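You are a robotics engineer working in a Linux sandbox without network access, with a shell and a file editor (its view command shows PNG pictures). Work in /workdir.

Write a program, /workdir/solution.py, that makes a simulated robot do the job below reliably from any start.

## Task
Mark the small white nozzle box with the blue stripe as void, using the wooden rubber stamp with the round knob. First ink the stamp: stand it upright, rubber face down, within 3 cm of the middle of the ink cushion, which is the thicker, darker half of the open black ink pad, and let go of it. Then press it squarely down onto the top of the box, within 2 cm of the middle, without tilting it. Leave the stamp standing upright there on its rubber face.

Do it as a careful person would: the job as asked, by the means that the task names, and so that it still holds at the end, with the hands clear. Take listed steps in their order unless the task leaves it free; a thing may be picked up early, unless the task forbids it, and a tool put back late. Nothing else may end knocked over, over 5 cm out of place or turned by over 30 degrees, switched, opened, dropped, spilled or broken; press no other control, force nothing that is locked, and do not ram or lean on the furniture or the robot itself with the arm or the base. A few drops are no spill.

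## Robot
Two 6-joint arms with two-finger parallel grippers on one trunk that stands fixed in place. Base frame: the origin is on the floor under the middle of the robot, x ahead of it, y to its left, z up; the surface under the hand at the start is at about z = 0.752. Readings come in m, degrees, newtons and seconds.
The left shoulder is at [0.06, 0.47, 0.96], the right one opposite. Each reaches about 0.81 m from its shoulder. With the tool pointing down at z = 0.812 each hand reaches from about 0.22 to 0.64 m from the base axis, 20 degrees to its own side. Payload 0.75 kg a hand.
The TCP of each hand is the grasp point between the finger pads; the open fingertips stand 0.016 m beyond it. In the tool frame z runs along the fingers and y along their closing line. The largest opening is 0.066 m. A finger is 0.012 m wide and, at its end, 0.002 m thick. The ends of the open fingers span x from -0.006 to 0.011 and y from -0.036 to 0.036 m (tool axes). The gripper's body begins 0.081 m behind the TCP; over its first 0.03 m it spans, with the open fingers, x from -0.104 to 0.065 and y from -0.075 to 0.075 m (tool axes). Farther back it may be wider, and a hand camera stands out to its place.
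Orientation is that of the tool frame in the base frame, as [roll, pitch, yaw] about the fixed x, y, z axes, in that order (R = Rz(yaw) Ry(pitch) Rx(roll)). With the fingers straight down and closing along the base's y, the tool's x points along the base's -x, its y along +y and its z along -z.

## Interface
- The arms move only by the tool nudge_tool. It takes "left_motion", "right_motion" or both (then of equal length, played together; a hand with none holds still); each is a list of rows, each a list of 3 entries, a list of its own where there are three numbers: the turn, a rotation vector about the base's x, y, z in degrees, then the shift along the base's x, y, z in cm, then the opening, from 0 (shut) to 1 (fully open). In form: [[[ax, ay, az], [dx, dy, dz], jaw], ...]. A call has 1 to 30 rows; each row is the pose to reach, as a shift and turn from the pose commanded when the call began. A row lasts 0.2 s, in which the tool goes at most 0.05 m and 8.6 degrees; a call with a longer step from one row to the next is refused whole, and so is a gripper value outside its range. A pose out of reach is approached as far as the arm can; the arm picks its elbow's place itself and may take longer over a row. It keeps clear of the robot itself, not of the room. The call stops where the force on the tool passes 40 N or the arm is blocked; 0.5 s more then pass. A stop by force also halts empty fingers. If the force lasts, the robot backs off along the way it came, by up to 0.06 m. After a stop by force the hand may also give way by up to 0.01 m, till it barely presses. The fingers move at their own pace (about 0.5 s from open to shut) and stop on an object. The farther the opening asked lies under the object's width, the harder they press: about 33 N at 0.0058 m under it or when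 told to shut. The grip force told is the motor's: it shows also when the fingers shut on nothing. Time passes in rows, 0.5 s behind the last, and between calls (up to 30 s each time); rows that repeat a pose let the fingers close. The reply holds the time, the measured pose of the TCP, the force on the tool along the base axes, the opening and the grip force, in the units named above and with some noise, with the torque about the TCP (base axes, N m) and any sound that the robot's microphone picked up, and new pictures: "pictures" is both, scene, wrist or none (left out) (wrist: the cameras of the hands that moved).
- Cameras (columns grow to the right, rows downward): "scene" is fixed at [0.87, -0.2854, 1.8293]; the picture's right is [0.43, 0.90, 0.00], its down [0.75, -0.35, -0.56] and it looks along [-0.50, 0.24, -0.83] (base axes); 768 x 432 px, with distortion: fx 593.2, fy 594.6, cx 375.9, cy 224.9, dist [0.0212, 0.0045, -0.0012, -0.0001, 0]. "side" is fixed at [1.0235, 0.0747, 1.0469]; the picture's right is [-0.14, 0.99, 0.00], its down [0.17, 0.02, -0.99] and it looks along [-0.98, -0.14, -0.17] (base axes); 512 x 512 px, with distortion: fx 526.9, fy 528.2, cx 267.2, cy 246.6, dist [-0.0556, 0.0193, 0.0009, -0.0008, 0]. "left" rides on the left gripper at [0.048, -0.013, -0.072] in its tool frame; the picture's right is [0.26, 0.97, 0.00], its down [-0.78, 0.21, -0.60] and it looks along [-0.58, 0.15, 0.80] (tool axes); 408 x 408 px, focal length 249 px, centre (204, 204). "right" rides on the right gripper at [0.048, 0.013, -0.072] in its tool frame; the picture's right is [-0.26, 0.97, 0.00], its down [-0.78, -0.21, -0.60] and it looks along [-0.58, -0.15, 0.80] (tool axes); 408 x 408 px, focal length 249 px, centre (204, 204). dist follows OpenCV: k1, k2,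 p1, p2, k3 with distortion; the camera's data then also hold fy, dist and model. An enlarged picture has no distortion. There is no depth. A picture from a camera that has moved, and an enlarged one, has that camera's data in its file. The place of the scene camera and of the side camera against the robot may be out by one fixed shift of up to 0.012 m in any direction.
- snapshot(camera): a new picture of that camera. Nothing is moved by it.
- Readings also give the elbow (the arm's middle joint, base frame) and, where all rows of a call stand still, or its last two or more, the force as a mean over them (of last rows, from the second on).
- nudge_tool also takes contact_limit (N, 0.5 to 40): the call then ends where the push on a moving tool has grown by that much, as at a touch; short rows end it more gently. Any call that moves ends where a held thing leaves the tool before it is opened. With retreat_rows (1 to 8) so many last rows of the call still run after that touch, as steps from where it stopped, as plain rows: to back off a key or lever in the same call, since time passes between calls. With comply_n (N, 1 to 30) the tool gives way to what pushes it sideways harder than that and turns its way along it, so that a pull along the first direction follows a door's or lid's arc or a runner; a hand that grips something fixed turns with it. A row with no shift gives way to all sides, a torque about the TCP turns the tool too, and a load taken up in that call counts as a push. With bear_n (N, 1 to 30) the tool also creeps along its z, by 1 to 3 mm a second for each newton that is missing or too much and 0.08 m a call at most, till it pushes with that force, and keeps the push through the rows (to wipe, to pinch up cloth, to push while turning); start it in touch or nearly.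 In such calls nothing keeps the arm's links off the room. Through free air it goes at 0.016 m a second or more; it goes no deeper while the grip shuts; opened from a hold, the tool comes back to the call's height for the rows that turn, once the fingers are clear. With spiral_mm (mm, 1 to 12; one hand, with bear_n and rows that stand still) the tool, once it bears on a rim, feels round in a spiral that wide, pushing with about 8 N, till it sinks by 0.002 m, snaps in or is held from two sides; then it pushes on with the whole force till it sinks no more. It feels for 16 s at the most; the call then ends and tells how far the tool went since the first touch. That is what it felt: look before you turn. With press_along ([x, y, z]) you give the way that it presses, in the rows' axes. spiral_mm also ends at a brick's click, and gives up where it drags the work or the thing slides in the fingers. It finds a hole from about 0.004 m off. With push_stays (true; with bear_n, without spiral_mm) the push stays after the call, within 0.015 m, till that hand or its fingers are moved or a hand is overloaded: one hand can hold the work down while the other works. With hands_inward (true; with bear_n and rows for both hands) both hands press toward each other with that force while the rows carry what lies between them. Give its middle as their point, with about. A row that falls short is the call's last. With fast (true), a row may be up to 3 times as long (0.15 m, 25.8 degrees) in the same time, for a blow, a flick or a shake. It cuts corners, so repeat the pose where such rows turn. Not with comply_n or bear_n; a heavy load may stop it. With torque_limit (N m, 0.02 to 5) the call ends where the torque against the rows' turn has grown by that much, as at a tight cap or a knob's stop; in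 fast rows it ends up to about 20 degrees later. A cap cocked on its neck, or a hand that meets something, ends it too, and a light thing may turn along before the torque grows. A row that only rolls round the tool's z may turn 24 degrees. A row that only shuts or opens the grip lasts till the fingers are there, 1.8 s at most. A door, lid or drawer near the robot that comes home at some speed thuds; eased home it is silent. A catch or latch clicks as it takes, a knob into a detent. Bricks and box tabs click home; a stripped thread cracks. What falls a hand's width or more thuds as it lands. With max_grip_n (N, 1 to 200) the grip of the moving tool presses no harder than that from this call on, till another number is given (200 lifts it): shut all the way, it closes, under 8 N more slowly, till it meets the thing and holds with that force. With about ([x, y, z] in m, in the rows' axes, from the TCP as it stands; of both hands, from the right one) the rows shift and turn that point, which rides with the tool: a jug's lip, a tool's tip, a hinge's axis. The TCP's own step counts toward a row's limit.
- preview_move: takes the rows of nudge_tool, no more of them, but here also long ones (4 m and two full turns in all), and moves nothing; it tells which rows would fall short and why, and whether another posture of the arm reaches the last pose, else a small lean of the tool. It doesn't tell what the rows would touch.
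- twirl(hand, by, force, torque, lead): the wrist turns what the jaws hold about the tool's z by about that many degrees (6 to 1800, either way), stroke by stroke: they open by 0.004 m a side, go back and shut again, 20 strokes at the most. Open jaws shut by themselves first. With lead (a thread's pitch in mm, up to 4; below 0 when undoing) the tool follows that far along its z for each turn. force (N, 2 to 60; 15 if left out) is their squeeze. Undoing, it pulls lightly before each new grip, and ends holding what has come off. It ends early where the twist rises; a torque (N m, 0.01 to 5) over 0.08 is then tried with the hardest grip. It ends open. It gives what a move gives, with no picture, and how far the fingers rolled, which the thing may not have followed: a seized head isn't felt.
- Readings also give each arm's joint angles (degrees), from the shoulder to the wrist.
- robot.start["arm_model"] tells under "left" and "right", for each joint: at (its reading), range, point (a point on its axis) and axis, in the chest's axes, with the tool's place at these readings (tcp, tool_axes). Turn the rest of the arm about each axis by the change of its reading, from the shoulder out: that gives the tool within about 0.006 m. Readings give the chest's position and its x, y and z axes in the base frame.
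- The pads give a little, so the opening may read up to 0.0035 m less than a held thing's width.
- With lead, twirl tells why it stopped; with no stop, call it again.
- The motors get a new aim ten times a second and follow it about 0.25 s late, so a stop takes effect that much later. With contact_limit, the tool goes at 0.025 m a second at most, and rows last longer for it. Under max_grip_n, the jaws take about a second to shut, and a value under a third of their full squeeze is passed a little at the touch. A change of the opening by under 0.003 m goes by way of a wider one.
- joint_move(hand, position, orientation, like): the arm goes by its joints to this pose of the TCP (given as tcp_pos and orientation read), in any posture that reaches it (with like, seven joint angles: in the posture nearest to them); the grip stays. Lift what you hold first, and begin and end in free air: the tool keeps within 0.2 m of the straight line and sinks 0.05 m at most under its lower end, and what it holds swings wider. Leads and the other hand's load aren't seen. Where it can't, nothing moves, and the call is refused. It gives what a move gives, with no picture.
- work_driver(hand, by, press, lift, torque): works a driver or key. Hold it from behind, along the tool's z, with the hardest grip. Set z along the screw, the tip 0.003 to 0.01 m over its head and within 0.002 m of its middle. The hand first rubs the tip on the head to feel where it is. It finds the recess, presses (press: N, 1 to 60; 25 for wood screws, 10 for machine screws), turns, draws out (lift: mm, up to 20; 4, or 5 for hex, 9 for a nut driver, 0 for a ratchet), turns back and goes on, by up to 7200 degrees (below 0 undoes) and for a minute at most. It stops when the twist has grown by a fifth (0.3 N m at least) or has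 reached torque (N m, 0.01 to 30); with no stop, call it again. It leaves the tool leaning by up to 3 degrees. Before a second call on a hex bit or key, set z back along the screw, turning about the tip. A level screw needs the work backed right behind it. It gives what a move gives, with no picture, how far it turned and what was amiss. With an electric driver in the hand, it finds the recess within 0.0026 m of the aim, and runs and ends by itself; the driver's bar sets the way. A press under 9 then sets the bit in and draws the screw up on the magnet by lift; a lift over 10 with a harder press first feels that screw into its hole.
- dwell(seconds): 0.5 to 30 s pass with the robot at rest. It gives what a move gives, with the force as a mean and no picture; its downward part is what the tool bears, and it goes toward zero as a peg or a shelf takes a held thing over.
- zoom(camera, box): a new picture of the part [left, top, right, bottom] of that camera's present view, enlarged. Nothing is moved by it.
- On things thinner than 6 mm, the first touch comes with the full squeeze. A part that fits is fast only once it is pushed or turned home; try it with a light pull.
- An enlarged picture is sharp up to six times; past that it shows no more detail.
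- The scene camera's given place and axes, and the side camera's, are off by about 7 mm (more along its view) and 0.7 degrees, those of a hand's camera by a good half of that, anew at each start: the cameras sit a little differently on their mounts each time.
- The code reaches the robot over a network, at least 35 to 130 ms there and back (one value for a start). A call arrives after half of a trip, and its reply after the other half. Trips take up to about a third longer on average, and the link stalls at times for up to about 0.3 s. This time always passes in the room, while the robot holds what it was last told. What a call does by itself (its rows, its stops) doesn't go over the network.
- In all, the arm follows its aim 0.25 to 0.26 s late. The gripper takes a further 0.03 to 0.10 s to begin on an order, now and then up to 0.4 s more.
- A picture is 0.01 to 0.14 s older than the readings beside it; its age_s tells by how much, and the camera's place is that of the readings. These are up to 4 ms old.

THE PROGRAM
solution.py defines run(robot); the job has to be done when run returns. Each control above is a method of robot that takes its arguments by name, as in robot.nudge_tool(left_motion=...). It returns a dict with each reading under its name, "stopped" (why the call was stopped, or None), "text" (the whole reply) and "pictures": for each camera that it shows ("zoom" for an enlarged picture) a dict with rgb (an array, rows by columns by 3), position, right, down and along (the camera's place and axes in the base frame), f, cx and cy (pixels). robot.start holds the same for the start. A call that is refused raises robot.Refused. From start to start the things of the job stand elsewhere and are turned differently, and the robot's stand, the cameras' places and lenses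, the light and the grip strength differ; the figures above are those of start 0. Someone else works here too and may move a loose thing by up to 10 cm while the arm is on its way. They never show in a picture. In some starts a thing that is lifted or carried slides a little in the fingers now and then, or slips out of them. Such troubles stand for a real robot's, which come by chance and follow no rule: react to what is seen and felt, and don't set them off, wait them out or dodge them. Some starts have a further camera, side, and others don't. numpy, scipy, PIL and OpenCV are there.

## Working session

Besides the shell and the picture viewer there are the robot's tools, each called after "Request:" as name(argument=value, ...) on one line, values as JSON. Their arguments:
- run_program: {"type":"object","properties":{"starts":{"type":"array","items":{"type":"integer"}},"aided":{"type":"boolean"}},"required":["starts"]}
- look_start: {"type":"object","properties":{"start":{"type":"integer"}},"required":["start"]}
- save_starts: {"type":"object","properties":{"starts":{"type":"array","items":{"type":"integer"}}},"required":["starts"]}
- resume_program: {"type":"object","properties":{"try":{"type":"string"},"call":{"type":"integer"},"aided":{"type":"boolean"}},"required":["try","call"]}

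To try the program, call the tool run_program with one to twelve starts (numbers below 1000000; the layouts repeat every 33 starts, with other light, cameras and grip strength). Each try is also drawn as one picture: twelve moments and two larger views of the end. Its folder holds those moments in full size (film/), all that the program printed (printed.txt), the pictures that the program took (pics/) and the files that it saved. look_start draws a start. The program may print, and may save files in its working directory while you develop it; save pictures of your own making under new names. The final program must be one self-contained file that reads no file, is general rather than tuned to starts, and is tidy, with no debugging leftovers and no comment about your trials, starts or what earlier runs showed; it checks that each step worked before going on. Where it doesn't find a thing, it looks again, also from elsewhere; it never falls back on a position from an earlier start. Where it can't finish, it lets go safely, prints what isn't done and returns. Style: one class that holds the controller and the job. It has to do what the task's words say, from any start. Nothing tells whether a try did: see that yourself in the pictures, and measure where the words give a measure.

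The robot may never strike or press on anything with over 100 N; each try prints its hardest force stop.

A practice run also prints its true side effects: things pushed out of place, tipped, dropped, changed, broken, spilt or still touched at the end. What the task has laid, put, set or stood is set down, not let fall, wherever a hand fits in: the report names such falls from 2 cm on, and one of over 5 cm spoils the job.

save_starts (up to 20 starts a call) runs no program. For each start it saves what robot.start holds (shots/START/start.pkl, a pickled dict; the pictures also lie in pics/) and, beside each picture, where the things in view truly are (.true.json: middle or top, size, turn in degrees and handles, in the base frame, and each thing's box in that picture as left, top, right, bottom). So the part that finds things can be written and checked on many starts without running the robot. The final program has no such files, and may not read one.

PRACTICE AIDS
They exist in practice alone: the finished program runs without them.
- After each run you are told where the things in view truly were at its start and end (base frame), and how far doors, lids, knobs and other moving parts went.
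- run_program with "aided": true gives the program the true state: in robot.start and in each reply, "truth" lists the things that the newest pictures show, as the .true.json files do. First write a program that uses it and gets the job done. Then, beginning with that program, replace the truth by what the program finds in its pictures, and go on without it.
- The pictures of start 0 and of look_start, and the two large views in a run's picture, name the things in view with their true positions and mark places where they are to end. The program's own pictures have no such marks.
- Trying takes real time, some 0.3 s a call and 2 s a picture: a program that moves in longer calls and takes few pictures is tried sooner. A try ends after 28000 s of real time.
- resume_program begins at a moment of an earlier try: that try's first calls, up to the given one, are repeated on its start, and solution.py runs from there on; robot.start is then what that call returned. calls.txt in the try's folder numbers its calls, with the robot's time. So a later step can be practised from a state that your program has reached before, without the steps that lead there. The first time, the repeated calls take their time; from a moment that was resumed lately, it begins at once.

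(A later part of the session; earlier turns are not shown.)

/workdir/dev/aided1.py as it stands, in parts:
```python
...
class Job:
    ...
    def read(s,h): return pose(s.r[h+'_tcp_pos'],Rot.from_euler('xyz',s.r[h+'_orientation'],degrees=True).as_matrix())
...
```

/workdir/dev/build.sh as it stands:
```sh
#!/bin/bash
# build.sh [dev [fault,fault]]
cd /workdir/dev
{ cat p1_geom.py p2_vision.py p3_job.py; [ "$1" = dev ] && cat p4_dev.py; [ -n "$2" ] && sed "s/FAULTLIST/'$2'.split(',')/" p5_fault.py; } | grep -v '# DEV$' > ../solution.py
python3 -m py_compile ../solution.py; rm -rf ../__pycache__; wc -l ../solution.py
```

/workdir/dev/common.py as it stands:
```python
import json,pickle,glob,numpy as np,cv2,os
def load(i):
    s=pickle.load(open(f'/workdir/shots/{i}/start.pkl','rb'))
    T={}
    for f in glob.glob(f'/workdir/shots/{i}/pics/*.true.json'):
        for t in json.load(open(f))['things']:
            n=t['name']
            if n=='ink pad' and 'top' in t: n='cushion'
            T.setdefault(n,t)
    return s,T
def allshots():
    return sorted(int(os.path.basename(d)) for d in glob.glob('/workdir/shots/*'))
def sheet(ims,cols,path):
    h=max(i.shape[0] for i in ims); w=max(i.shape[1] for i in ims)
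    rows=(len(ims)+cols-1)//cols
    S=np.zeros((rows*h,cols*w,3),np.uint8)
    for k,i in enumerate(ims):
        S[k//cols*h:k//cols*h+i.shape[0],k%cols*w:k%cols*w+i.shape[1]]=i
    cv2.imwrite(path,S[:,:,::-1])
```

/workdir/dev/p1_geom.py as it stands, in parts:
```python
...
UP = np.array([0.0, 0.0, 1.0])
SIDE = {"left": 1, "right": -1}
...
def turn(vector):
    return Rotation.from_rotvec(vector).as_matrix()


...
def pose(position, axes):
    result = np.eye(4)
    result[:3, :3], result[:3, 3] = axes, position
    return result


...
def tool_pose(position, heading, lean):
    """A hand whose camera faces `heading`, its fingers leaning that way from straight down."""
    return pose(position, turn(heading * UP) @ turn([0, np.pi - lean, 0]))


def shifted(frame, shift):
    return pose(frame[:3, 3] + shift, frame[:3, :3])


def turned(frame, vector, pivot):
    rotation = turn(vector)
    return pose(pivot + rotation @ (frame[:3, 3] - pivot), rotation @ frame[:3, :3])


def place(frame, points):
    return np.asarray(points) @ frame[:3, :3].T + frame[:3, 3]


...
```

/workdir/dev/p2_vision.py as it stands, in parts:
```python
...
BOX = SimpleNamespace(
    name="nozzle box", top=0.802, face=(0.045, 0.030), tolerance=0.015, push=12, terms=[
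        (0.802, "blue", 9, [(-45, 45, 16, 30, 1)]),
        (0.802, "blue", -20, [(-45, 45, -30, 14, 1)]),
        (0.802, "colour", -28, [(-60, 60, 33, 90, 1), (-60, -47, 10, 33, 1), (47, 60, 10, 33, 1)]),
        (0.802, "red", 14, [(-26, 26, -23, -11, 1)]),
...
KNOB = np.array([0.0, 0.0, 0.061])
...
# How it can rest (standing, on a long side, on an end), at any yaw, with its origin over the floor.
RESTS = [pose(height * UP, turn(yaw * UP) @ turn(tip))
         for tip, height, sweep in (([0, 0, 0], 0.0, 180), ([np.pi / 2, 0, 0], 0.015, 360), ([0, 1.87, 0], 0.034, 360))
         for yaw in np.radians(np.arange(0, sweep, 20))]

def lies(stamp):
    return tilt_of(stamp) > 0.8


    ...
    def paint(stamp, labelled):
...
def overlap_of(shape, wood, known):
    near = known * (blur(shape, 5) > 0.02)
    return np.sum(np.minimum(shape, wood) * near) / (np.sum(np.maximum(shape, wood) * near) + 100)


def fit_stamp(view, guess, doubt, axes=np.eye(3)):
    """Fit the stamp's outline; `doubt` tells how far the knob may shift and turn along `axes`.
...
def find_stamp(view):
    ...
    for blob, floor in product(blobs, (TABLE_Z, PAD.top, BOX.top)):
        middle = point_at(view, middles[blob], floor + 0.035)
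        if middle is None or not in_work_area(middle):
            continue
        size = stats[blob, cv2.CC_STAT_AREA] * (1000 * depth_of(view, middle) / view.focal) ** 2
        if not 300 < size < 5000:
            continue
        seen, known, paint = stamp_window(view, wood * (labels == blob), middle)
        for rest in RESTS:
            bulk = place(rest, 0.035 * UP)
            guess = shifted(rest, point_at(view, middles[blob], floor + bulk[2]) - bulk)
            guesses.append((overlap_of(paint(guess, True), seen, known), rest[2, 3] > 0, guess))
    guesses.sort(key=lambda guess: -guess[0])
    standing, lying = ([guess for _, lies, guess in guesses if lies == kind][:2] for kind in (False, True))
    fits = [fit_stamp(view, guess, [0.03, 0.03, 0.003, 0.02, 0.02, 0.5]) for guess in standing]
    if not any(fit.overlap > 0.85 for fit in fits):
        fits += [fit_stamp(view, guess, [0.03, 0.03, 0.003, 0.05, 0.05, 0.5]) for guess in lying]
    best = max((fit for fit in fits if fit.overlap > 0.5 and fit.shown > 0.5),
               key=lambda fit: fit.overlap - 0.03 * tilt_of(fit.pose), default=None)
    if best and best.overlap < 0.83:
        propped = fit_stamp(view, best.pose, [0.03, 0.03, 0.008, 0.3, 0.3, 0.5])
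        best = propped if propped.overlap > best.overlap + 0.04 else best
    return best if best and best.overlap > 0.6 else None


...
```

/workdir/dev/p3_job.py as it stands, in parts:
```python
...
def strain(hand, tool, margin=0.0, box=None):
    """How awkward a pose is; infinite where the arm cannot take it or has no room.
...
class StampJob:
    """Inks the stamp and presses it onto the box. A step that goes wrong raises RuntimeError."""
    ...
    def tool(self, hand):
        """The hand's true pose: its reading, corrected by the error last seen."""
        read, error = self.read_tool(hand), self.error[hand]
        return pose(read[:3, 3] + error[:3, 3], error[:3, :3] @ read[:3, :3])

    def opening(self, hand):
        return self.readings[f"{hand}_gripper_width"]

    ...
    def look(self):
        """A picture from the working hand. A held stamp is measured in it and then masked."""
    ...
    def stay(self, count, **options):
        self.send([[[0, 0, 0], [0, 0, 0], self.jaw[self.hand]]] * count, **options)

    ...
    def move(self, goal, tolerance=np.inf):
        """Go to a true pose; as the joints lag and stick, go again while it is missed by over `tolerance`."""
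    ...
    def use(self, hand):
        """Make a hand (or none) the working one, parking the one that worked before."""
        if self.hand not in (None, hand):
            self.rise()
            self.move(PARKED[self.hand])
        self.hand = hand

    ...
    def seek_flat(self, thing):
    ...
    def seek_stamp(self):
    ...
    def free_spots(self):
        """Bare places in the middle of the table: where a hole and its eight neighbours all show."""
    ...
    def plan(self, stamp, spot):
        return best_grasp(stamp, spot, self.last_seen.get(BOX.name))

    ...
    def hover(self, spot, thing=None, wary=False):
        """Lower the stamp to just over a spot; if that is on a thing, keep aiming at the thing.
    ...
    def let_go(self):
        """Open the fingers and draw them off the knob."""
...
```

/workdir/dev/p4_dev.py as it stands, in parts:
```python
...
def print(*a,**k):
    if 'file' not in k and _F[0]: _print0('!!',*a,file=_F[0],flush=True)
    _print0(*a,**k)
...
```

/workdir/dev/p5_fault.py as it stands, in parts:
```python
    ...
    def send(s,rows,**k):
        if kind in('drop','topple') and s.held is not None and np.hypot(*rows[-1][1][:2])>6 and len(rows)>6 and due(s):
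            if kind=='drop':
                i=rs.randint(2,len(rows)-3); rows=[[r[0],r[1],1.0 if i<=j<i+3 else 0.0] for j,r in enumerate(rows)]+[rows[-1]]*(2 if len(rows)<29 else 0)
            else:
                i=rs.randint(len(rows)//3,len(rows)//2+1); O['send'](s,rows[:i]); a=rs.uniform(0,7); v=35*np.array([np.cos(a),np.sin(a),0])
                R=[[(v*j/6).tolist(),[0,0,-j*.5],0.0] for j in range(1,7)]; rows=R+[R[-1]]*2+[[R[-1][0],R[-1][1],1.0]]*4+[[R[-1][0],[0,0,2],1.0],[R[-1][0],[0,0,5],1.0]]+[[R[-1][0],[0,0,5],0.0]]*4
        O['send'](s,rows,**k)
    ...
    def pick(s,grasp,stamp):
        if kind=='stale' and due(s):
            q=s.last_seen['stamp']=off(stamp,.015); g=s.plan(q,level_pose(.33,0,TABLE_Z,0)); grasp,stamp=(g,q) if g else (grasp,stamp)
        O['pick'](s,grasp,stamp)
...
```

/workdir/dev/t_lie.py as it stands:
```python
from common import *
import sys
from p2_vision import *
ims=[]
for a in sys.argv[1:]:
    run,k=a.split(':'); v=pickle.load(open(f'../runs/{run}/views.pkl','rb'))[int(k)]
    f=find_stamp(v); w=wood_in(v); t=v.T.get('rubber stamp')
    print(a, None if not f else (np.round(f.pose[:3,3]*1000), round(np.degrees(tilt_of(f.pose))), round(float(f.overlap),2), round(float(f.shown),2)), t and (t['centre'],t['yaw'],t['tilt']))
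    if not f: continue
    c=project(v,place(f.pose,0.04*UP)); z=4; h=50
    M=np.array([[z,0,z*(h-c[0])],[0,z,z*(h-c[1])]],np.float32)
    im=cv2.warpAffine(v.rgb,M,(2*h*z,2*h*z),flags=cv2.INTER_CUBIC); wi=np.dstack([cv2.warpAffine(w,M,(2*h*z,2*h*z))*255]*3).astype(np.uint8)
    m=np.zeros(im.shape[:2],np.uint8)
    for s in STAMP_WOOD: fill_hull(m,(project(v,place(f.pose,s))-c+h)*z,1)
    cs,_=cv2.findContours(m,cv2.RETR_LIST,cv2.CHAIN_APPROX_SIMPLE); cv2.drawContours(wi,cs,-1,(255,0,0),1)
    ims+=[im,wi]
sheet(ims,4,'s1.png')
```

View /workdir/dev/s1.png

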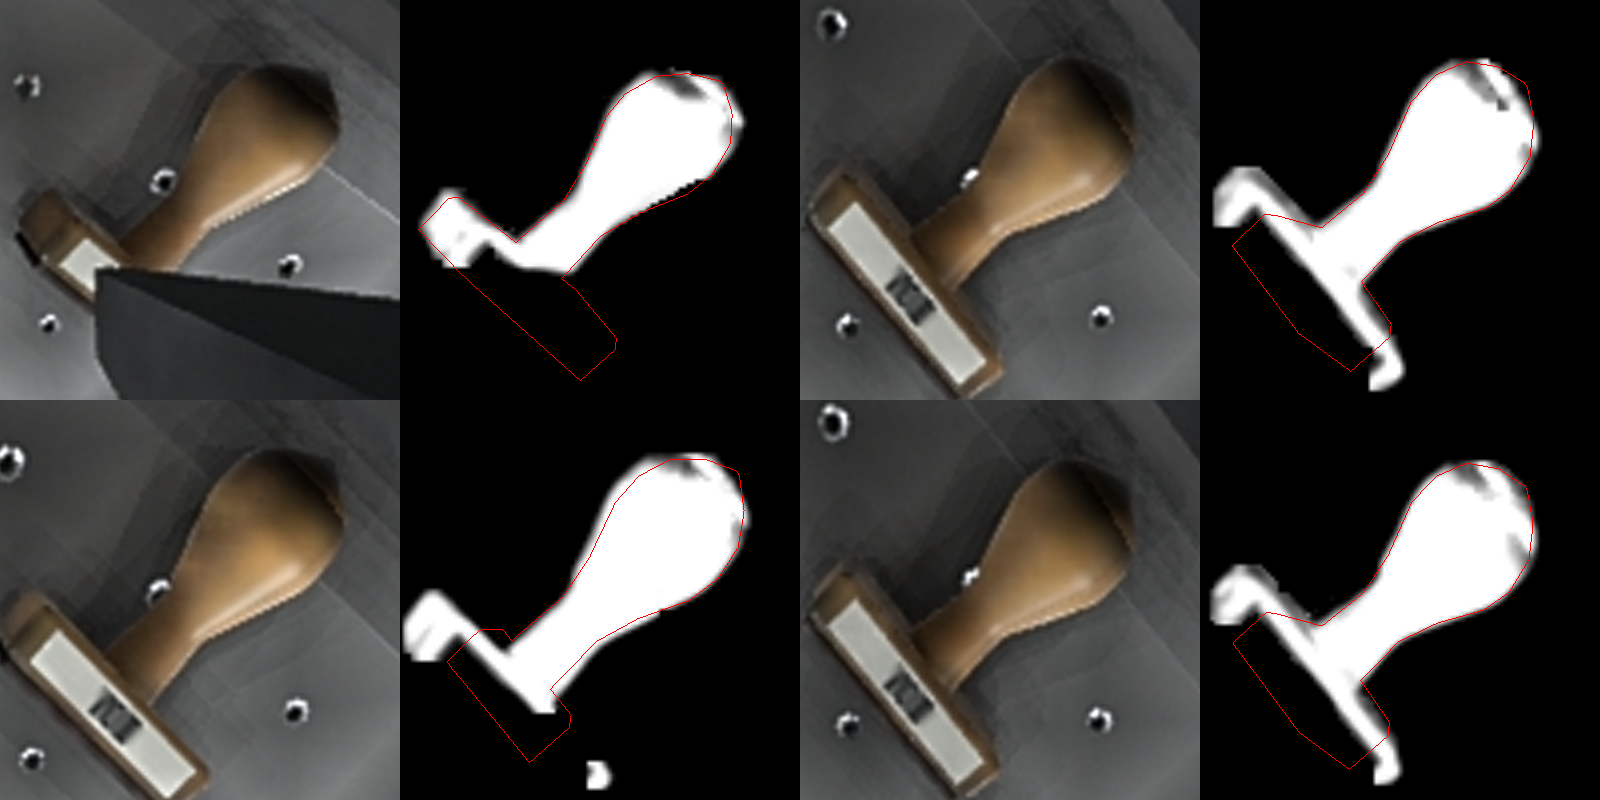

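```bash
cd /workdir/dev && python3 - <<'E'
s=open('p2_vision.py').read()
s=s.replace('''            guesses.append((overlap_of(paint(guess, True), seen, known), rest[2, 3] > 0, guess))
    guesses.sort(key=lambda guess: -guess[0])
    standing, lying = ([guess for _, lies, guess in guesses if lies == kind][:2] for kind in (False, True))
    fits = [fit_stamp(view, guess, [0.03, 0.03, 0.003, 0.02, 0.02, 0.5]) for guess in standing]
    if not any(fit.overlap > 0.85 for fit in fits):
        fits += [fit_stamp(view, guess, [0.03, 0.03, 0.003, 0.05, 0.05, 0.5]) for guess in lying]
''','''            guesses.append((overlap_of(paint(guess, True), seen, known), kind, guess))
    guesses.sort(key=lambda guess: -guess[0])
    fits = []
    for wanted, sway in enumerate((0.02, 0.05, 0.05)):
        if not any(fit.overlap > 0.85 for fit in fits):
            fits += [fit_stamp(view, guess, [0.03, 0.03, 0.003, sway, sway, 0.5])
                     for guess in [guess for _, kind, guess in guesses if kind == wanted][:2]]
''')
s=s.replace('''        for rest in RESTS:
            bulk''','''        for kind, rest in RESTS:
            bulk''')
s=s.replace('''RESTS = [pose(height * UP, turn(yaw * UP) @ turn(tip))
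         for tip, height, sweep in (([0, 0, 0], 0.0, 180), ([np.pi / 2, 0, 0], 0.015, 360), ([0, 1.87, 0], 0.034, 360))
         for yaw in np.radians(np.arange(0, sweep, 20))]''','''POSTURES = (([0, 0, 0], 0.0, 180), ([np.pi / 2, 0, 0], 0.015, 360), ([0, 1.87, 0], 0.034, 360))
RESTS = [(kind, pose(height * UP, turn(yaw * UP) @ turn(tip))) for kind, (tip, height, sweep) in enumerate(POSTURES)
         for yaw in np.radians(np.arange(0, sweep, 20))]''')
open('p2_vision.py','w').write(s)
E
OMP_NUM_THREADS=1 python3 t_lie.py 012_start132:23 012_start132:24 012_start132:27 012_start132:28 012_start135:43 012_start135:45
```

```text
012_start132:23 (array([ 266., -132.,  770.]), 96, 0.82, 0.7) ([0.221, -0.126, 0.768], 84.0, 89)
012_start132:24 (array([ 267., -128.,  768.]), 91, 0.82, 1.0) ([0.221, -0.126, 0.768], 84.0, 89)
012_start132:27 (array([ 266., -129.,  767.]), 90, 0.82, 1.0) ([0.221, -0.126, 0.768], 84.0, 89)
012_start132:28 (array([ 267., -128.,  768.]), 92, 0.82, 1.0) ([0.221, -0.126, 0.768], 84.0, 89)
012_start135:43 (array([357.,  30., 766.]), 91, 0.82, 1.0) ([0.324, 0.023, 0.768], 105.0, 89)
012_start135:45 (array([357.,  30., 766.]), 91, 0.81, 1.0) ([0.324, 0.023, 0.768], 105.0, 89)
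```

View /workdir/dev/s1.png

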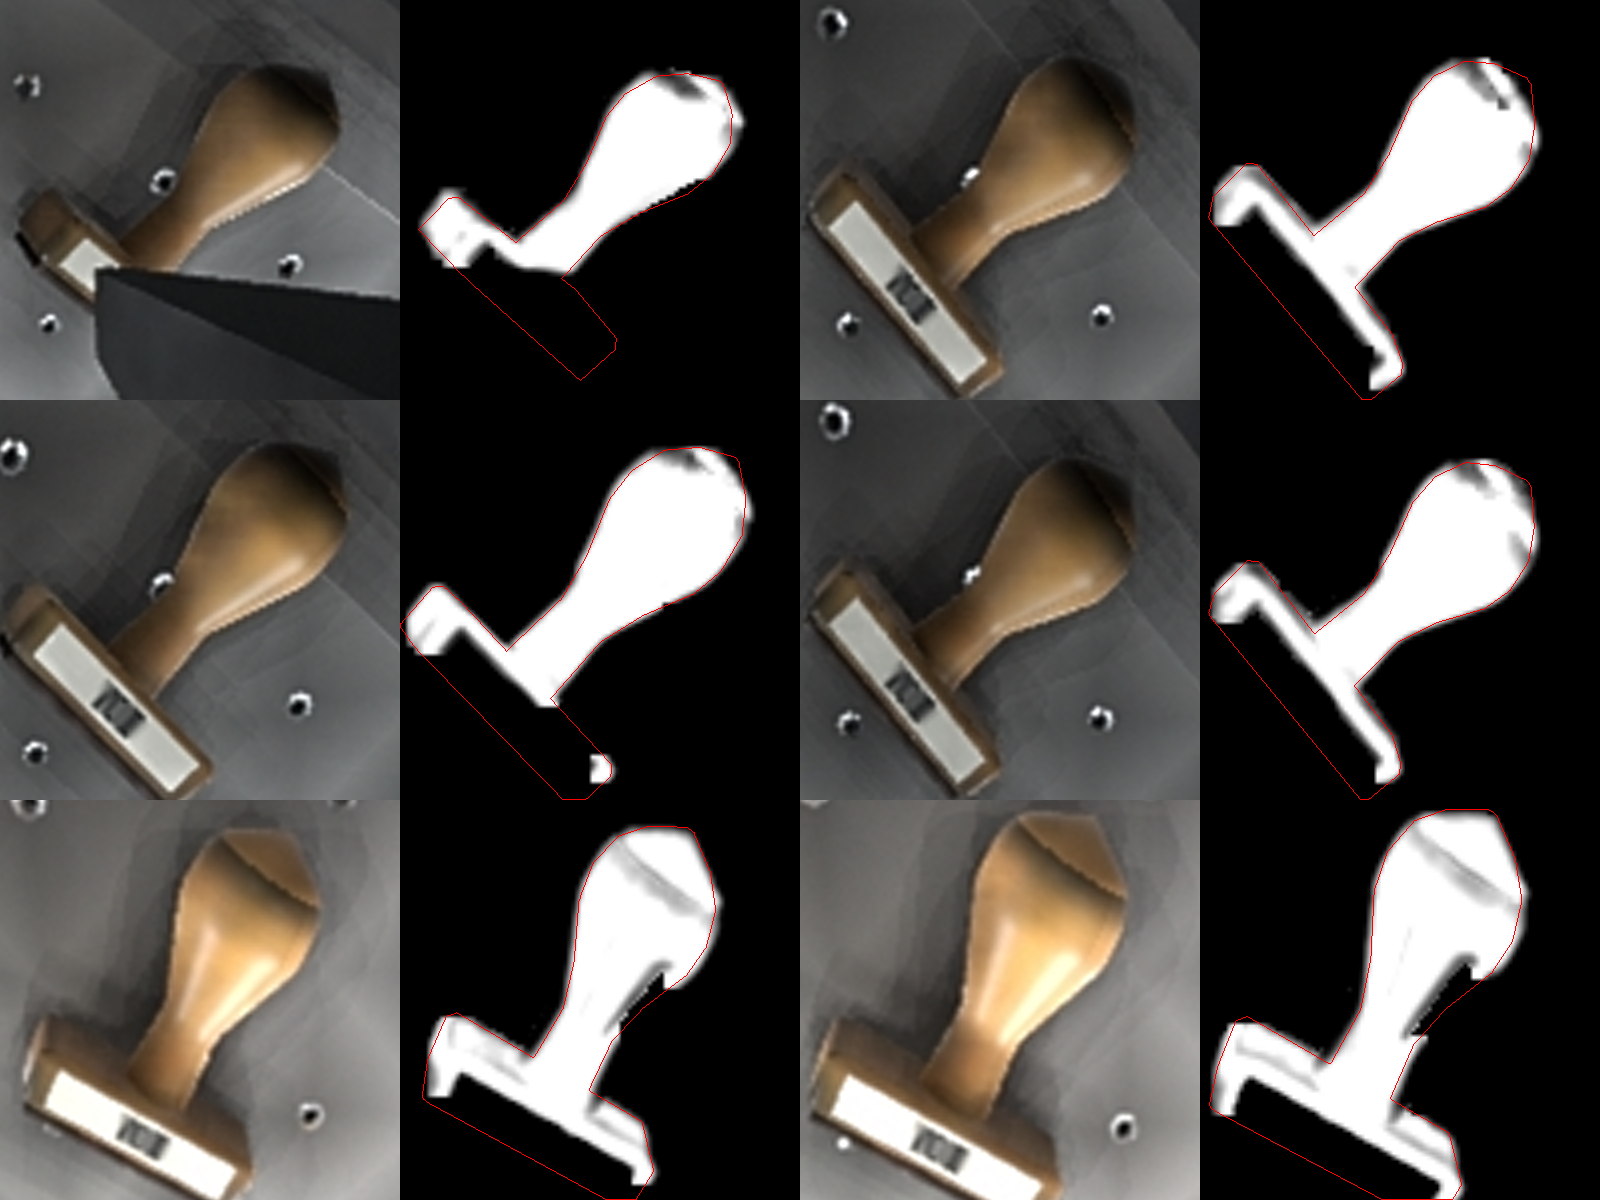

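```bash
cd /workdir; sed -n 148,157p runs/012_start135/calls.txt | cut -c1-200; cat > solution.py <<'E'
import numpy as np, cv2
def run(robot):
    def go(rows,**k):
        r=robot.nudge_tool(right_motion=rows,**k)
        t=[t for t in r.get('truth',[]) if t['name']=='rubber stamp']
        print(r['time_s'],r['right_tcp_pos'],r['right_gripper_width'],r['right_finger_force'],r['stopped'],t and (t[0]['centre'],t[0]['yaw'],t[0].get('tilt')))
        return r
    Z=[0,0,0]
    go([[Z,[0,0,-0.4],1.0]]*3)
    go([[Z,Z,0.0]]*8,max_grip_n=2,pictures='wrist')
    for k in range(4):
        go([[Z,[0,0,0.3*j],0.0] for j in range(1,11)],pictures='wrist')
    for k in range(3):
        go([[Z,Z,0.0]]*20,pictures='wrist')
    go([[Z,Z,0.0]]*5,max_grip_n=200,pictures='wrist')
E
```

```text
148 386.3 s nudge_tool
149 387.4 s nudge_tool
150 388.2 s nudge_tool
151 390.3 s nudge_tool
152 391.1 s nudge_tool
153 393.2 s nudge_tool
154 394.0 s nudge_tool
155 397.7 s nudge_tool
156 399.3 s nudge_tool
157 400.8 s nudge_tool
```

Request:
resume_program(try="012_start135", call=152, aided=true)

```text
start 135: the program ran to its end; ended at 423 s after 10 calls; force stops 0; side effects: stamp tipped; stamp was dropped, not set down; stamp was not pressed home; picture: runs/013_start135/film.png
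truly, at the start (base frame, m): rubber stamp middle [0.347, 0.126, 0.791], turned -90.0 degrees; ink pad top [0.466, -0.167, 0.766], turned -36.0 degrees; nozzle box middle [0.294, -0.246, 0.777], turned 6.0 degrees; probe switch middle [0.39, 0.22, 0.789], turned to -0.0 degrees (shut 0.0, open 60.0); laser height probe middle [0.446, 0.22, 0.767], turned 0.0 degrees; ink pad middle [0.487, -0.137, 0.76], turned -36.0 degrees; clear spatter guard middle [0.717, -0.4, 0.787], turned -90.0 degrees; pendant stop button middle [0.611, 0.371, 0.836], slid to 0.0 (shut 0.0, open 0.006); pendant enabling button middle [0.555, 0.395, 0.796], slid to -0.0 (shut 0.0, open 0.003)
truly, at the end (base frame, m): rubber stamp middle [0.476, -0.096, 0.776], turned -42.0 degrees; ink pad top [0.453, -0.172, 0.766], turned -42.0 degrees; nozzle box middle [0.294, -0.246, 0.777], turned 6.0 degrees; probe switch middle [0.39, 0.22, 0.789], turned to -0.0 degrees (shut 0.0, open 60.0); ink pad middle [0.477, -0.146, 0.76], turned -42.0 degrees; laser height probe middle [0.446, 0.22, 0.767], turned 0.0 degrees; CLEAR key middle [0.486, 0.551, 0.812], slid to -0.0 (shut 0.0, open 0.002); GAS key middle [0.503, 0.529, 0.812], slid to -0.0 (shut 0.0, open 0.002); HOLD key middle [0.521, 0.506, 0.812], slid to -0.0 (shut 0.0, open 0.002); RUN key middle [0.539, 0.484, 0.812], slid to -0.0 (shut 0.0, open 0.002); HOME key middle [0.509, 0.569, 0.812], slid to -0.0 (shut 0.0, open 0.002); DEL key middle [0.526, 0.547, 0.812], slid to -0.0 (shut 0.0, open 0.002); REC key middle [0.544, 0.524, 0.812], slid to -0.0 (shut 0.0, open 0.002); pendant enabling button middle [0.555, 0.395, 0.796], slid to -0.0 (shut 0.0, open 0.003); SPEED key middle [0.561, 0.502, 0.812], slid to -0.0 (shut 0.0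, open 0.002); Z plus key middle [0.532, 0.587, 0.812], slid to -0.0 (shut 0.0, open 0.002)
truly, parts that move: probe switch turns from 0 (shut) to 60 (open) degrees: -0 at the start, -0 to -0 on the way, -0 at the end; pendant stop button slides from 0 (shut) to 6 (open) mm: 0 at the start, 0 to 0 on the way, 0 at the end; pendant enabling button slides from 0 (shut) to 3 (open) mm: -0 at the start, -0 to -0 on the way, -0 at the end; CLEAR key slides from 0 (shut) to 2 (open) mm: -0 at the start, -0 to -0 on the way, -0 at the end; GAS key slides from 0 (shut) to 2 (open) mm: -0 at the start, -0 to -0 on the way, -0 at the end; HOLD key slides from 0 (shut) to 2 (open) mm: -0 at the start, -0 to -0 on the way, -0 at the end; RUN key slides from 0 (shut) to 2 (open) mm: -0 at the start, -0 to -0 on the way, -0 at the end; HOME key slides from 0 (shut) to 2 (open) mm: -0 at the start, -0 to -0 on the way, -0 at the end
391.6 [0.3044, 0.0233, 0.7699] 0.0658 0.1 None ([0.476, -0.096, 0.776], -42.0, 102)
397.7 [0.3065, 0.0245, 0.7691] 0.0001 9.9 None ([0.476, -0.096, 0.776], -42.0, 102)
400.3 [0.3031, 0.0178, 0.7736] 0.0001 9.4 None ([0.476, -0.096, 0.776], -42.0, 102)
402.9 [0.3037, 0.0189, 0.803] 0.0001 9.5 None ([0.476, -0.096, 0.776], -42.0, 102)
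405.4 [0.3043, 0.0199, 0.8344] 0.0001 9.5 None ([0.476, -0.096, 0.776], -42.0, 102)
408.0 [0.3053, 0.0215, 0.8633] 0.0001 10.0 None ([0.476, -0.096, 0.776], -42.0, 102)
412.6 [0.3053, 0.0223, 0.8654] 0.0001 9.6 None ([0.476, -0.096, 0.776], -42.0, 102)
417.2 [0.3055, 0.0231, 0.8675] 0.0001 10.0 None ([0.476, -0.096, 0.776], -42.0, 102)
421.7 [0.3058, 0.0233, 0.869] 0.0001 9.7 None ([0.476, -0.096, 0.776], -42.0, 102)
423.3 [0.3058, 0.0234, 0.8695] 0.0001 10.2 None ([0.476, -0.096, 0.776], -42.0, 102)
```

```bash
cd /workdir/dev && cat > x_pivot.py <<'E'
def _job(s):
    for hand in (*SIDE, None): s.use(hand)
    s.seek_flat(BOX); stamp,_=s.seek_stamp(); spots=s.free_spots(); spot=spots[0]
    g=s.plan(stamp,spot); s.pick(g,stamp); s.hover(spot)
    P=s.tool(s.hand)@s.held
    sg=1 if (turn(P[:3,0]*.7)@UP)[0]>0 else -1
    s.move(turned(s.tool(s.hand),sg*P[:3,0]*.55,P[:3,3]-0.006*UP)); s.let_go()
    for force in (2,):
        stamp,_=s.seek_stamp()
        if not lies(stamp): print('stands'); return
        best=None
        for hand in SIDE:
            for h in (0,np.pi):
                t=tool_pose(place(stamp,KNOB),np.arctan2(stamp[1,2],stamp[0,2])+h,0); t=shifted(t,-t[:3,:3]@[.0045,0,.001]); c=strain(hand,t,.5)
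                if best is None or c<best[0]: best=(c,SimpleNamespace(hand=hand,tool=t))
        grip0=s.grip
        def grip(jaw):
            s.jaw[s.hand]=jaw; s.stay(8,max_grip_n=force)
        s.grip=grip; rise0=s.rise; s.use(best[1].hand)
        s.rise=lambda: None if s.held is not None else rise0()
        s.pick(best[1],stamp); s.grip=grip0; s.rise=rise0
        def rep():
            t=_T['rubber stamp']; print(s.readings['time_s'],s.readings[s.hand+'_tcp_pos'],s.opening(s.hand),s.readings[s.hand+'_finger_force'],t['centre'],t['tilt'])
        rep()
        for k in range(4):
            s.send([[[0,0,0],[0,0,0.25*j],0.0] for j in range(1,11)]); s.look(); rep()
        for k in range(3):
            s.stay(20); s.look(); rep()
        s.stay(5,max_grip_n=1); s.stay(20); s.look(); rep()
        s.stay(5,max_grip_n=200); s.look(); rep()
StampJob.run=_job
E
./build.sh dev; cat x_pivot.py >> ../solution.py
```

```text
1148 ../solution.py
```

Request:
run_program(starts=[0,3], aided=true)

```text
start 0: the program ran to its end; ended at 172 s after 77 calls; force stops 0; side effects: stamp is still touched; picture: runs/014_start0/film.png
truly, at the start (base frame, m): rubber stamp middle [0.39, 0.2, 0.791], turned -90.0 degrees; ink pad top [0.377, 0.015, 0.766], turned 117.0 degrees; nozzle box middle [0.391, -0.207, 0.777], turned -44.0 degrees; ink pad middle [0.345, -0.001, 0.76], turned 117.0 degrees; probe switch middle [0.44, 0.308, 0.789], turned to -0.0 degrees (shut 0.0, open 60.0); laser height probe middle [0.496, 0.308, 0.767], turned 0.0 degrees
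truly, at the end (base frame, m): rubber stamp middle [0.364, 0.053, 0.843], turned 171.0 degrees; ink pad top [0.392, 0.01, 0.766], turned 114.0 degrees; nozzle box middle [0.391, -0.207, 0.777], turned -44.0 degrees; ink pad middle [0.359, -0.005, 0.76], turned 114.0 degrees; probe switch middle [0.44, 0.308, 0.789], turned to -0.0 degrees (shut 0.0, open 60.0); laser height probe middle [0.496, 0.308, 0.767], turned 0.0 degrees; pendant stop button middle [0.561, 0.371, 0.836], slid to 0.0 (shut 0.0, open 0.006); pendant enabling button middle [0.505, 0.395, 0.796], slid to -0.0 (shut 0.0, open 0.003)
truly, parts that move: probe switch turns from 0 (shut) to 60 (open) degrees: -0 at the start, -0 to -0 on the way, -0 at the end; GAS key slides from 0 (shut) to 2 (open) mm: -0 at the start, -0 to -0 on the way, -0 at the end; CLEAR key slides from 0 (shut) to 2 (open) mm: -0 at the start, -0 to -0 on the way, -0 at the end; HOLD key slides from 0 (shut) to 2 (open) mm: -0 at the start, -0 to -0 on the way, -0 at the end; RUN key slides from 0 (shut) to 2 (open) mm: -0 at the start, -0 to -0 on the way, -0 at the end; DEL key slides from 0 (shut) to 2 (open) mm: -0 at the start, -0 to -0 on the way, -0 at the end; HOME key slides from 0 (shut) to 2 (open) mm: -0 at the start, -0 to -0 on the way, -0 at the end; REC key slides from 0 (shut) to 2 (open) mm: -0 at the start, -0 to -0 on the way, -0 at the end
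126.2 [0.3732, 0.0516, 0.7816] 0.0296 1.9 [0.366, 0.07, 0.777] 73
129.9 [0.3696, 0.0577, 0.7843] 0.029 2.1 [0.363, 0.076, 0.779] 70
133.7 [0.3696, 0.0582, 0.8058] 0.0287 1.6 [0.363, 0.073, 0.792] 43
138.0 [0.3704, 0.0572, 0.8335] 0.0283 3.4 [0.363, 0.063, 0.815] 13
142.8 [0.3719, 0.0549, 0.8585] 0.0289 2.7 [0.363, 0.055, 0.837] 4
148.8 [0.3726, 0.0543, 0.8606] 0.0289 2.2 [0.364, 0.054, 0.839] 4
154.8 [0.3727, 0.054, 0.8619] 0.0289 3.1 [0.364, 0.054, 0.841] 4
161.0 [0.3728, 0.0538, 0.863] 0.0289 2.5 [0.365, 0.054, 0.842] 5
168.4 [0.3731, 0.0535, 0.8644] 0.0289 2.7 [0.365, 0.053, 0.843] 5
171.6 [0.3727, 0.0534, 0.8646] 0.0282 30.1 [0.364, 0.053, 0.843] 5
calls 77 views 29 cpu 32

start 3: the program ran to its end; ended at 82 s after 34 calls; force stops 1, the hardest at 40 N; side effects: stamp is still touched; picture: runs/014_start3/film.png
truly, at the start (base frame, m): rubber stamp middle [0.347, 0.126, 0.791], turned -90.0 degrees; ink pad top [0.466, -0.166, 0.766], turned -36.0 degrees; nozzle box middle [0.294, -0.246, 0.777], turned 6.0 degrees; probe switch middle [0.39, 0.22, 0.789], turned to -0.0 degrees (shut 0.0, open 60.0); laser height probe middle [0.445, 0.22, 0.767], turned 0.0 degrees; ink pad middle [0.487, -0.137, 0.76], turned -36.0 degrees; clear spatter guard middle [0.717, -0.4, 0.787], turned -90.0 degrees; pendant stop button middle [0.61, 0.371, 0.836], slid to 0.0 (shut 0.0, open 0.006)
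truly, at the end (base frame, m): rubber stamp middle [0.319, 0.012, 0.829], turned -178.0 degrees; ink pad top [0.466, -0.166, 0.766], turned -36.0 degrees; nozzle box middle [0.294, -0.246, 0.777], turned 6.0 degrees; probe switch middle [0.39, 0.22, 0.789], turned to -0.0 degrees (shut 0.0, open 60.0); ink pad middle [0.487, -0.137, 0.76], turned -36.0 degrees; laser height probe middle [0.445, 0.22, 0.767], turned 0.0 degrees
truly, parts that move: probe switch turns from 0 (shut) to 60 (open) degrees: -0 at the start, -0 to -0 on the way, -0 at the end; pendant stop button slides from 0 (shut) to 6 (open) mm: 0 at the start, 0 to 0 on the way, 0 at the end; CLEAR key slides from 0 (shut) to 2 (open) mm: -0 at the start, -0 to -0 on the way, -0 at the end; GAS key slides from 0 (shut) to 2 (open) mm: -0 at the start, -0 to -0 on the way, -0 at the end; HOLD key slides from 0 (shut) to 2 (open) mm: -0 at the start, -0 to -0 on the way, -0 at the end; RUN key slides from 0 (shut) to 2 (open) mm: -0 at the start, -0 to -0 on the way, -0 at the end; HOME key slides from 0 (shut) to 2 (open) mm: -0 at the start, -0 to -0 on the way, -0 at the end; DEL key slides from 0 (shut) to 2 (open) mm: -0 at the start, -0 to -0 on the way, -0 at the end
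EXC RuntimeError('the left hand was stopped in row 6 (left hand): the force on the tool passed its limit at 40 N (the readings are from after the stop); the commanded pose is now the measured one')
calls 34 views 14 cpu 16
```

```bash
cd /workdir; grep -v view runs/014_start3/trace.txt | cut -c1-170 | sed -n 12,62p; echo; grep -v view runs/014_start0/trace.txt | cut -c1-150 | sed -n 14,100p
```

```text
    find_stamp [363,120,752] y90 t0.1 ov0.90 sh1.00 TRUE [347,126,791] y-90.0 t0 (1.7s)
  #8 t24.6 l n17 d[43,-320,-97] -> [337,100,965] F[-12,16,-5] w65.9   
  #9 t25.3 l n1 d[0,0,0] -> [337,100,965] F[-11,14,-6] w65.9   
    find_stamp [343,123,753] y90 t0.2 ov0.91 sh1.00 TRUE [347,126,791] y-90.0 t0 (1.2s)
FREE_SPOTS
  #10 t29.5 l n7 d[-30,-103,2] -> [308,-4,967] F[-12,23,-6] w65.9   
  #11 t30.3 l n1 d[0,0,0] -> [308,-4,967] F[-12,22,-6] w65.9   
  #12 t35.9 l n21 d[-12,420,90] -> [300,412,1057] F[13,-3,5] w65.9   
  #13 t40.6 r n21 d[11,419,-88] -> [314,7,960] F[-9,-19,-5] w66.0   
  #14 t41.4 r n1 d[0,0,0] -> [314,7,960] F[-9,-18,-4] w66.0   
    best_grasp left head-10 lean0 to [319,16,752] y-0 t0.0 (0.2s)
PICK
  #15 t47.3 r n21 d[-13,-416,93] -> [303,-407,1056] F[10,4,6] w66.0   
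  #16 t51.0 l n16 d[43,-294,-90] -> [340,123,968] F[-11,15,-6] w65.9   
  #17 t52.6 l n5 d[2,-4,-49] -> [342,116,924] F[2,-2,7] w65.9   
  #18 t53.4 l n1 d[0,0,0] -> [342,116,924] F[1,-2,7] w65.9   
    fit_stamp [341,123,755] y90 t0.4 ov0.91 sh1.00 TRUE [347,126,791] y-90.0 t0 (0.2s)
  #19 t55.7 l n5 d[1,2,-65] -> [344,117,858] F[1,-3,6] w65.9   
  #20 t56.5 l n1 d[0,0,0] -> [344,117,858] F[0,-3,6] w65.9   
    fit_stamp [341,123,754] y90 t0.3 ov0.92 sh1.00 TRUE [347,126,791] y-90.0 t0 (0.2s)
  #21 t58.4 l n4 d[0,2,-40] -> [344,121,817] F[1,0,5] w65.9   
  #22 t59.1 l n1 d[0,0,0] -> [344,121,817] F[0,1,5] w65.9   
    fit_stamp [341,123,753] y90 t0.1 ov0.91 sh1.00 TRUE [347,126,791] y-90.0 t0 (0.3s)
  #23 t61.0 l n3 d[0,0,0] -> [344,122,817] F[6,-6,10] w28.4   
  #24 t61.8 l n1 d[0,0,0] -> [344,121,817] F[5,-6,10] w28.4   
    fit_stamp [342,125,753] y89 t0.5 ov0.90 sh0.80 TRUE [347,128,791] y-91.0 t0 (0.2s)
  #25 t64.9 l n10 d[0,0,103] -> [340,124,899] F[1,0,-10] w28.4   
  #26 t66.2 l n4 d[4,-3,21] -> [345,121,919] F[1,-1,-9] w28.4   
HOVER
  #27 t71.2 l n22 d[-27,-110,1] -> [321,10,938] F[-13,21,-5] w28.4   
  #28 t72.6 l n4 d[-3,1,-17] -> [318,9,916] F[7,-12,4] w28.4   
  #29 t74.6 l n7 d[0,2,-66] -> [318,10,858] F[2,-4,5] w28.4   
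  #30 t75.7 l n3 d[0,1,-8] -> [318,12,849] F[1,-3,5] w28.4   
  #31 t76.5 l n1 d[0,0,0] -> [318,12,849] F[0,-2,5] w28.4   
    fit_stamp [321,17,785] y1 t1.1 ov0.92 sh0.80 TRUE [325,21,823] y-180.0 t0 (0.2s)
  #32 t78.4 l n4 d[-1,-2,-21] -> [316,10,831] F[2,-3,6] w28.4   
  #33 t79.2 l n1 d[0,0,0] -> [316,10,830] F[1,-3,5] w28.4   
    fit_stamp [319,15,766] y-0 t0.9 ov0.92 sh0.81 TRUE [323,18,804] y179.0 t1 (0.2s)
  #34 t81.5 l n9 d[0,-33,-11] -> [323,-21,872] F[-9,20,7] w28.4 stopped in row 6 (left hand): the force on the tool passed its limit at 40 N (the readings are from after 
Traceback (most recent call last):
  File "solution.py", line 1146, in run
    try: _run0(_Bot(robot))
         ~~~~~^^^^^^^^^^^^^
  File "solution.py", line 1089, in run
    StampJob(robot).run()
    ~~~~~~~~~~~~~~~~~~~^^
  File "solution.py", line 1155, in _job
    s.move(turned(s.tool(s.hand),sg*P[:3,0]*.55,P[:3,3]-0.006*UP)); s.let_go()
    ~~~~~~^^^^^^^^^^^^^^^^^^^^^^^^^^^^^^^^^^^^^^^^^^^^^^^^^^^^^^^^
  File "solution.py", line 768, in move
    self.send(rows + rows[-1:] * 2)

  #9 t25.5 l n1 d[0,0,0] -> [376,197,959] F[-9,9,-3] w66.0   
    find_stamp [398,202,753] y90 t0.2 ov0.91 sh1.00 TRUE [390,200,791] y-90.0 t0 (1.2s)
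FREE_SPOTS
  #10 t30.5 l n11 d[-66,-191,0] -> [312,4,957] F[-12,22,-5] w66.0   
  #11 t31.2 l n1 d[0,0,0] -> [312,4,957] F[-12,21,-6] w66.0   
  #12 t36.9 l n21 d[-8,421,93] -> [303,423,1052] F[7,-3,0] w66.0   
  #13 t41.7 r n21 d[9,417,-85] -> [299,-8,960] F[-12,-23,-6] w65.9   
  #14 t42.5 r n1 d[0,0,0] -> [299,-8,960] F[-12,-22,-7] w65.9   
    best_grasp left head-0 lean0 to [381,122,752] y-0 t0.0 (0.2s)
PICK
  #15 t48.4 r n21 d[-10,-416,93] -> [293,-419,1056] F[11,3,3] w65.9   
  #16 t51.8 l n14 d[103,-217,-92] -> [404,210,960] F[-11,10,-4] w66.0   
  #17 t53.3 l n5 d[1,-2,-49] -> [407,206,915] F[2,-2,6] w66.0   
  #18 t54.1 l n1 d[0,0,0] -> [407,206,915] F[1,-2,6] w66.0   
    fit_stamp [397,202,754] y90 t0.3 ov0.92 sh1.00 TRUE [390,200,791] y-90.0 t0 (0.2s)
  #19 t56.7 l n5 d[-8,1,-61] -> [400,206,855] F[2,-2,5] w66.0   
  #20 t57.5 l n1 d[0,0,0] -> [400,206,854] F[2,-2,6] w66.0   
    fit_stamp [397,201,754] y89 t0.3 ov0.92 sh1.00 TRUE [390,200,791] y-90.0 t0 (0.4s)
  #21 t59.5 l n4 d[-1,2,-41] -> [398,207,813] F[1,-1,6] w66.0   
  #22 t60.3 l n1 d[0,0,0] -> [398,207,813] F[1,-1,6] w66.0   
    fit_stamp [397,201,753] y90 t0.2 ov0.90 sh1.00 TRUE [390,200,791] y-90.0 t0 (0.3s)
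  #23 t62.2 l n3 d[0,0,0] -> [398,207,812] F[-1,1,6] w27.7   
  #24 t63.0 l n1 d[0,0,0] -> [398,207,812] F[-1,0,6] w27.7   
    fit_stamp [398,202,753] y90 t0.2 ov0.91 sh0.82 TRUE [390,201,791] y-90.0 t0 (0.3s)
  #25 t66.1 l n10 d[0,0,104] -> [394,210,898] F[0,-1,-9] w27.9   
  #26 t67.5 l n4 d[4,-3,18] -> [398,208,917] F[2,-1,-7] w27.9   
HOVER
  #27 t72.4 l n22 d[-20,-84,-1] -> [383,124,929] F[-12,13,-3] w27.9   
  #28 t74.7 l n8 d[-4,0,-82] -> [379,123,850] F[2,-1,5] w27.9   
  #29 t75.5 l n1 d[0,0,0] -> [379,123,850] F[2,-1,4] w27.9   
    fit_stamp [379,118,792] y-0 t2.0 ov0.93 sh0.82 TRUE [371,116,830] y180.0 t3 (0.2s)
  #30 t77.5 l n4 d[2,2,-28] -> [380,125,823] F[2,-1,5] w27.9   
  #31 t78.2 l n1 d[0,0,0] -> [380,125,823] F[1,-1,4] w27.9   
    fit_stamp [381,121,764] y1 t1.0 ov0.92 sh0.82 TRUE [373,119,802] y-179.0 t1 (0.3s)
  #32 t81.1 l n9 d[0,-33,-11] -> [381,91,817] F[-12,19,10] w27.9   
LET_GO
  #33 t82.5 l n3 d[0,0,0] -> [379,93,808] F[-3,6,2] w65.9   
  #34 t83.8 l n6 d[0,-37,60] -> [378,77,827] F[7,-12,-3] w65.9   
  #35 t84.6 l n4 d[1,-21,41] -> [381,73,835] F[8,-12,-4] w65.9   
  #36 t85.4 l n4 d[-1,-17,33] -> [378,74,834] F[10,-15,-4] w65.9   
  #37 t86.1 l n4 d[1,-18,34] -> [378,73,836] F[6,-10,-7] w65.9   
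  #38 t87.1 l n8 d[0,0,124] -> [378,70,872] F[-3,7,3] w65.9   
  #39 t87.8 l n6 d[-1,3,89] -> [378,70,876] F[-1,5,2] w65.9   
  #40 t88.6 l n6 d[0,3,84] -> [376,73,880] F[-1,4,2] w65.9   
  #41 t89.4 l n6 d[2,0,81] -> [376,74,878] F[-1,2,2] w65.9   
SEEK_STAMP
  #42 t90.2 l n6 d[0,0,82] -> [375,76,872] F[3,-6,-6] w65.9   
  #43 t91.4 l n6 d[1,-2,88] -> [374,77,880] F[6,-11,-6] w65.9   
  #44 t92.2 l n6 d[1,-3,80] -> [376,74,905] F[-3,6,0] w65.9   
  #45 t92.9 l n5 d[0,0,55] -> [374,78,897] F[7,-12,-4] w65.9   
  #46 t97.5 l n20 d[4,110,63] -> [377,184,971] F[10,-12,1] w65.9   
  #47 t98.3 l n1 d[0,0,0] -> [377,184,971] F[11,-12,0] w65.9   
    find_stamp [378,59,751] y87 t0.2 ov0.69 sh0.73 TRUE [367,70,776] y177.0 t74 (4.1s)
  #48 t105.5 l n9 d[-19,-140,-10] -> [359,46,971] F[-13,20,-6] w65.9   
  #49 t106.2 l n1 d[0,0,0] -> [359,45,971] F[-11,18,-6] w65.9   
    find_stamp [378,110,765] y-2 t77.2 ov0.88 sh1.00 TRUE [367,70,776] y177.0 t74 (2.6s)
PICK
  #50 t112.1 l n11 d[18,6,-11] -> [374,52,960] F[-10,16,-3] w65.9   
  #51 t113.8 l n6 d[2,0,-80] -> [378,51,883] F[2,-3,6] w65.9   
  #52 t114.6 l n1 d[0,0,0] -> [378,51,883] F[1,-2,5] w65.9   
    fit_stamp [377,110,767] y-2 t77.2 ov0.89 sh0.96 TRUE [367,70,776] y177.0 t74 (0.4s)
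  #53 t116.8 l n5 d[-2,1,-63] -> [377,54,821] F[0,1,4] w65.9   
  #54 t117.6 l n1 d[0,0,0] -> [377,54,821] F[1,0,4] w65.9   
    fit_stamp [377,110,767] y-2 t77.3 ov0.88 sh0.96 TRUE [367,70,776] y177.0 t74 (0.3s)
  #55 t119.5 l n4 d[-2,-2,-39] -> [376,53,782] F[0,2,6] w65.9   
  #56 t120.3 l n1 d[0,0,0] -> [376,53,782] F[-1,2,6] w65.9   
    fit_stamp [377,110,766] y-3 t77.1 ov0.86 sh0.93 TRUE [367,70,776] y177.0 t74 (0.2s)
  #57 t125.4 l n8 d[0,0,0] -> [373,52,782] F[-7,11,6] w29.6   {'max_grip_n': 2}
  #58 t126.2 l n1 d[0,0,0] -> [373,52,782] F[-7,10,6] w29.6   
    fit_stamp [377,110,766] y-5 t77.1 ov0.86 sh0.84 TRUE [366,70,777] y176.0 t73 (0.4s)
!! 126.2 [0.3732, 0.0516, 0.7816] 0.0296 1.9 [0.366, 0.07, 0.777] 73
  #59 t129.2 l n10 d[0,0,25] -> [370,58,784] F[-2,2,-8] w29.0   
  #60 t129.9 l n1 d[0,0,0] -> [370,58,784] F[-1,0,-7] w29.0   
    fit_stamp [374,116,767] y-8 t74.7 ov0.88 sh0.85 TRUE [363,76,779] y175.0 t70 (0.3s)
!! 129.9 [0.3696, 0.0577, 0.7843] 0.029 2.1 [0.363, 0.076, 0.779] 70
  #61 t132.9 l n10 d[0,0,25] -> [370,58,805] F[0,0,-8] w28.7   
  #62 t133.7 l n1 d[0,0,0] -> [370,58,806] F[0,-1,-8] w28.7   
    fit_stamp [376,108,776] y-10 t64.3 ov0.77 sh0.90 TRUE [363,73,792] y172.0 t43 (0.4s)
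!! 133.7 [0.3696, 0.0582, 0.8058] 0.0287 1.6 [0.363, 0.073, 0.792] 43
  #63 t136.8 l n10 d[0,0,25] -> [370,58,831] F[0,0,-8] w28.7   
  #64 t138.0 l n1 d[0,0,0] -> [370,57,834] F[-1,1,-8] w28.3   
    fit_stamp [375,91,791] y-13 t55.8 ov0.62 sh0.96 TRUE [363,63,815] y171.0 t13 (0.5s)
    fit_stamp [374,80,776] y-8 t31.2 ov0.79 sh0.93 TRUE [363,63,815] y171.0 t13 (0.4s)
!! 138.0 [0.3704, 0.0572, 0.8335] 0.0283 3.4 [0.363, 0.063, 0.815] 13
  #65 t142.1 l n10 d[0,0,25] -> [372,55,857] F[-1,1,-8] w28.9   
  #66 t142.8 l n1 d[0,0,0] -> [372,55,858] F[-1,1,-7] w28.9   
    fit_stamp [372,61,792] y-8 t18.4 ov0.77 sh0.94 TRUE [363,55,837] y171.0 t4 (0.4s)
```

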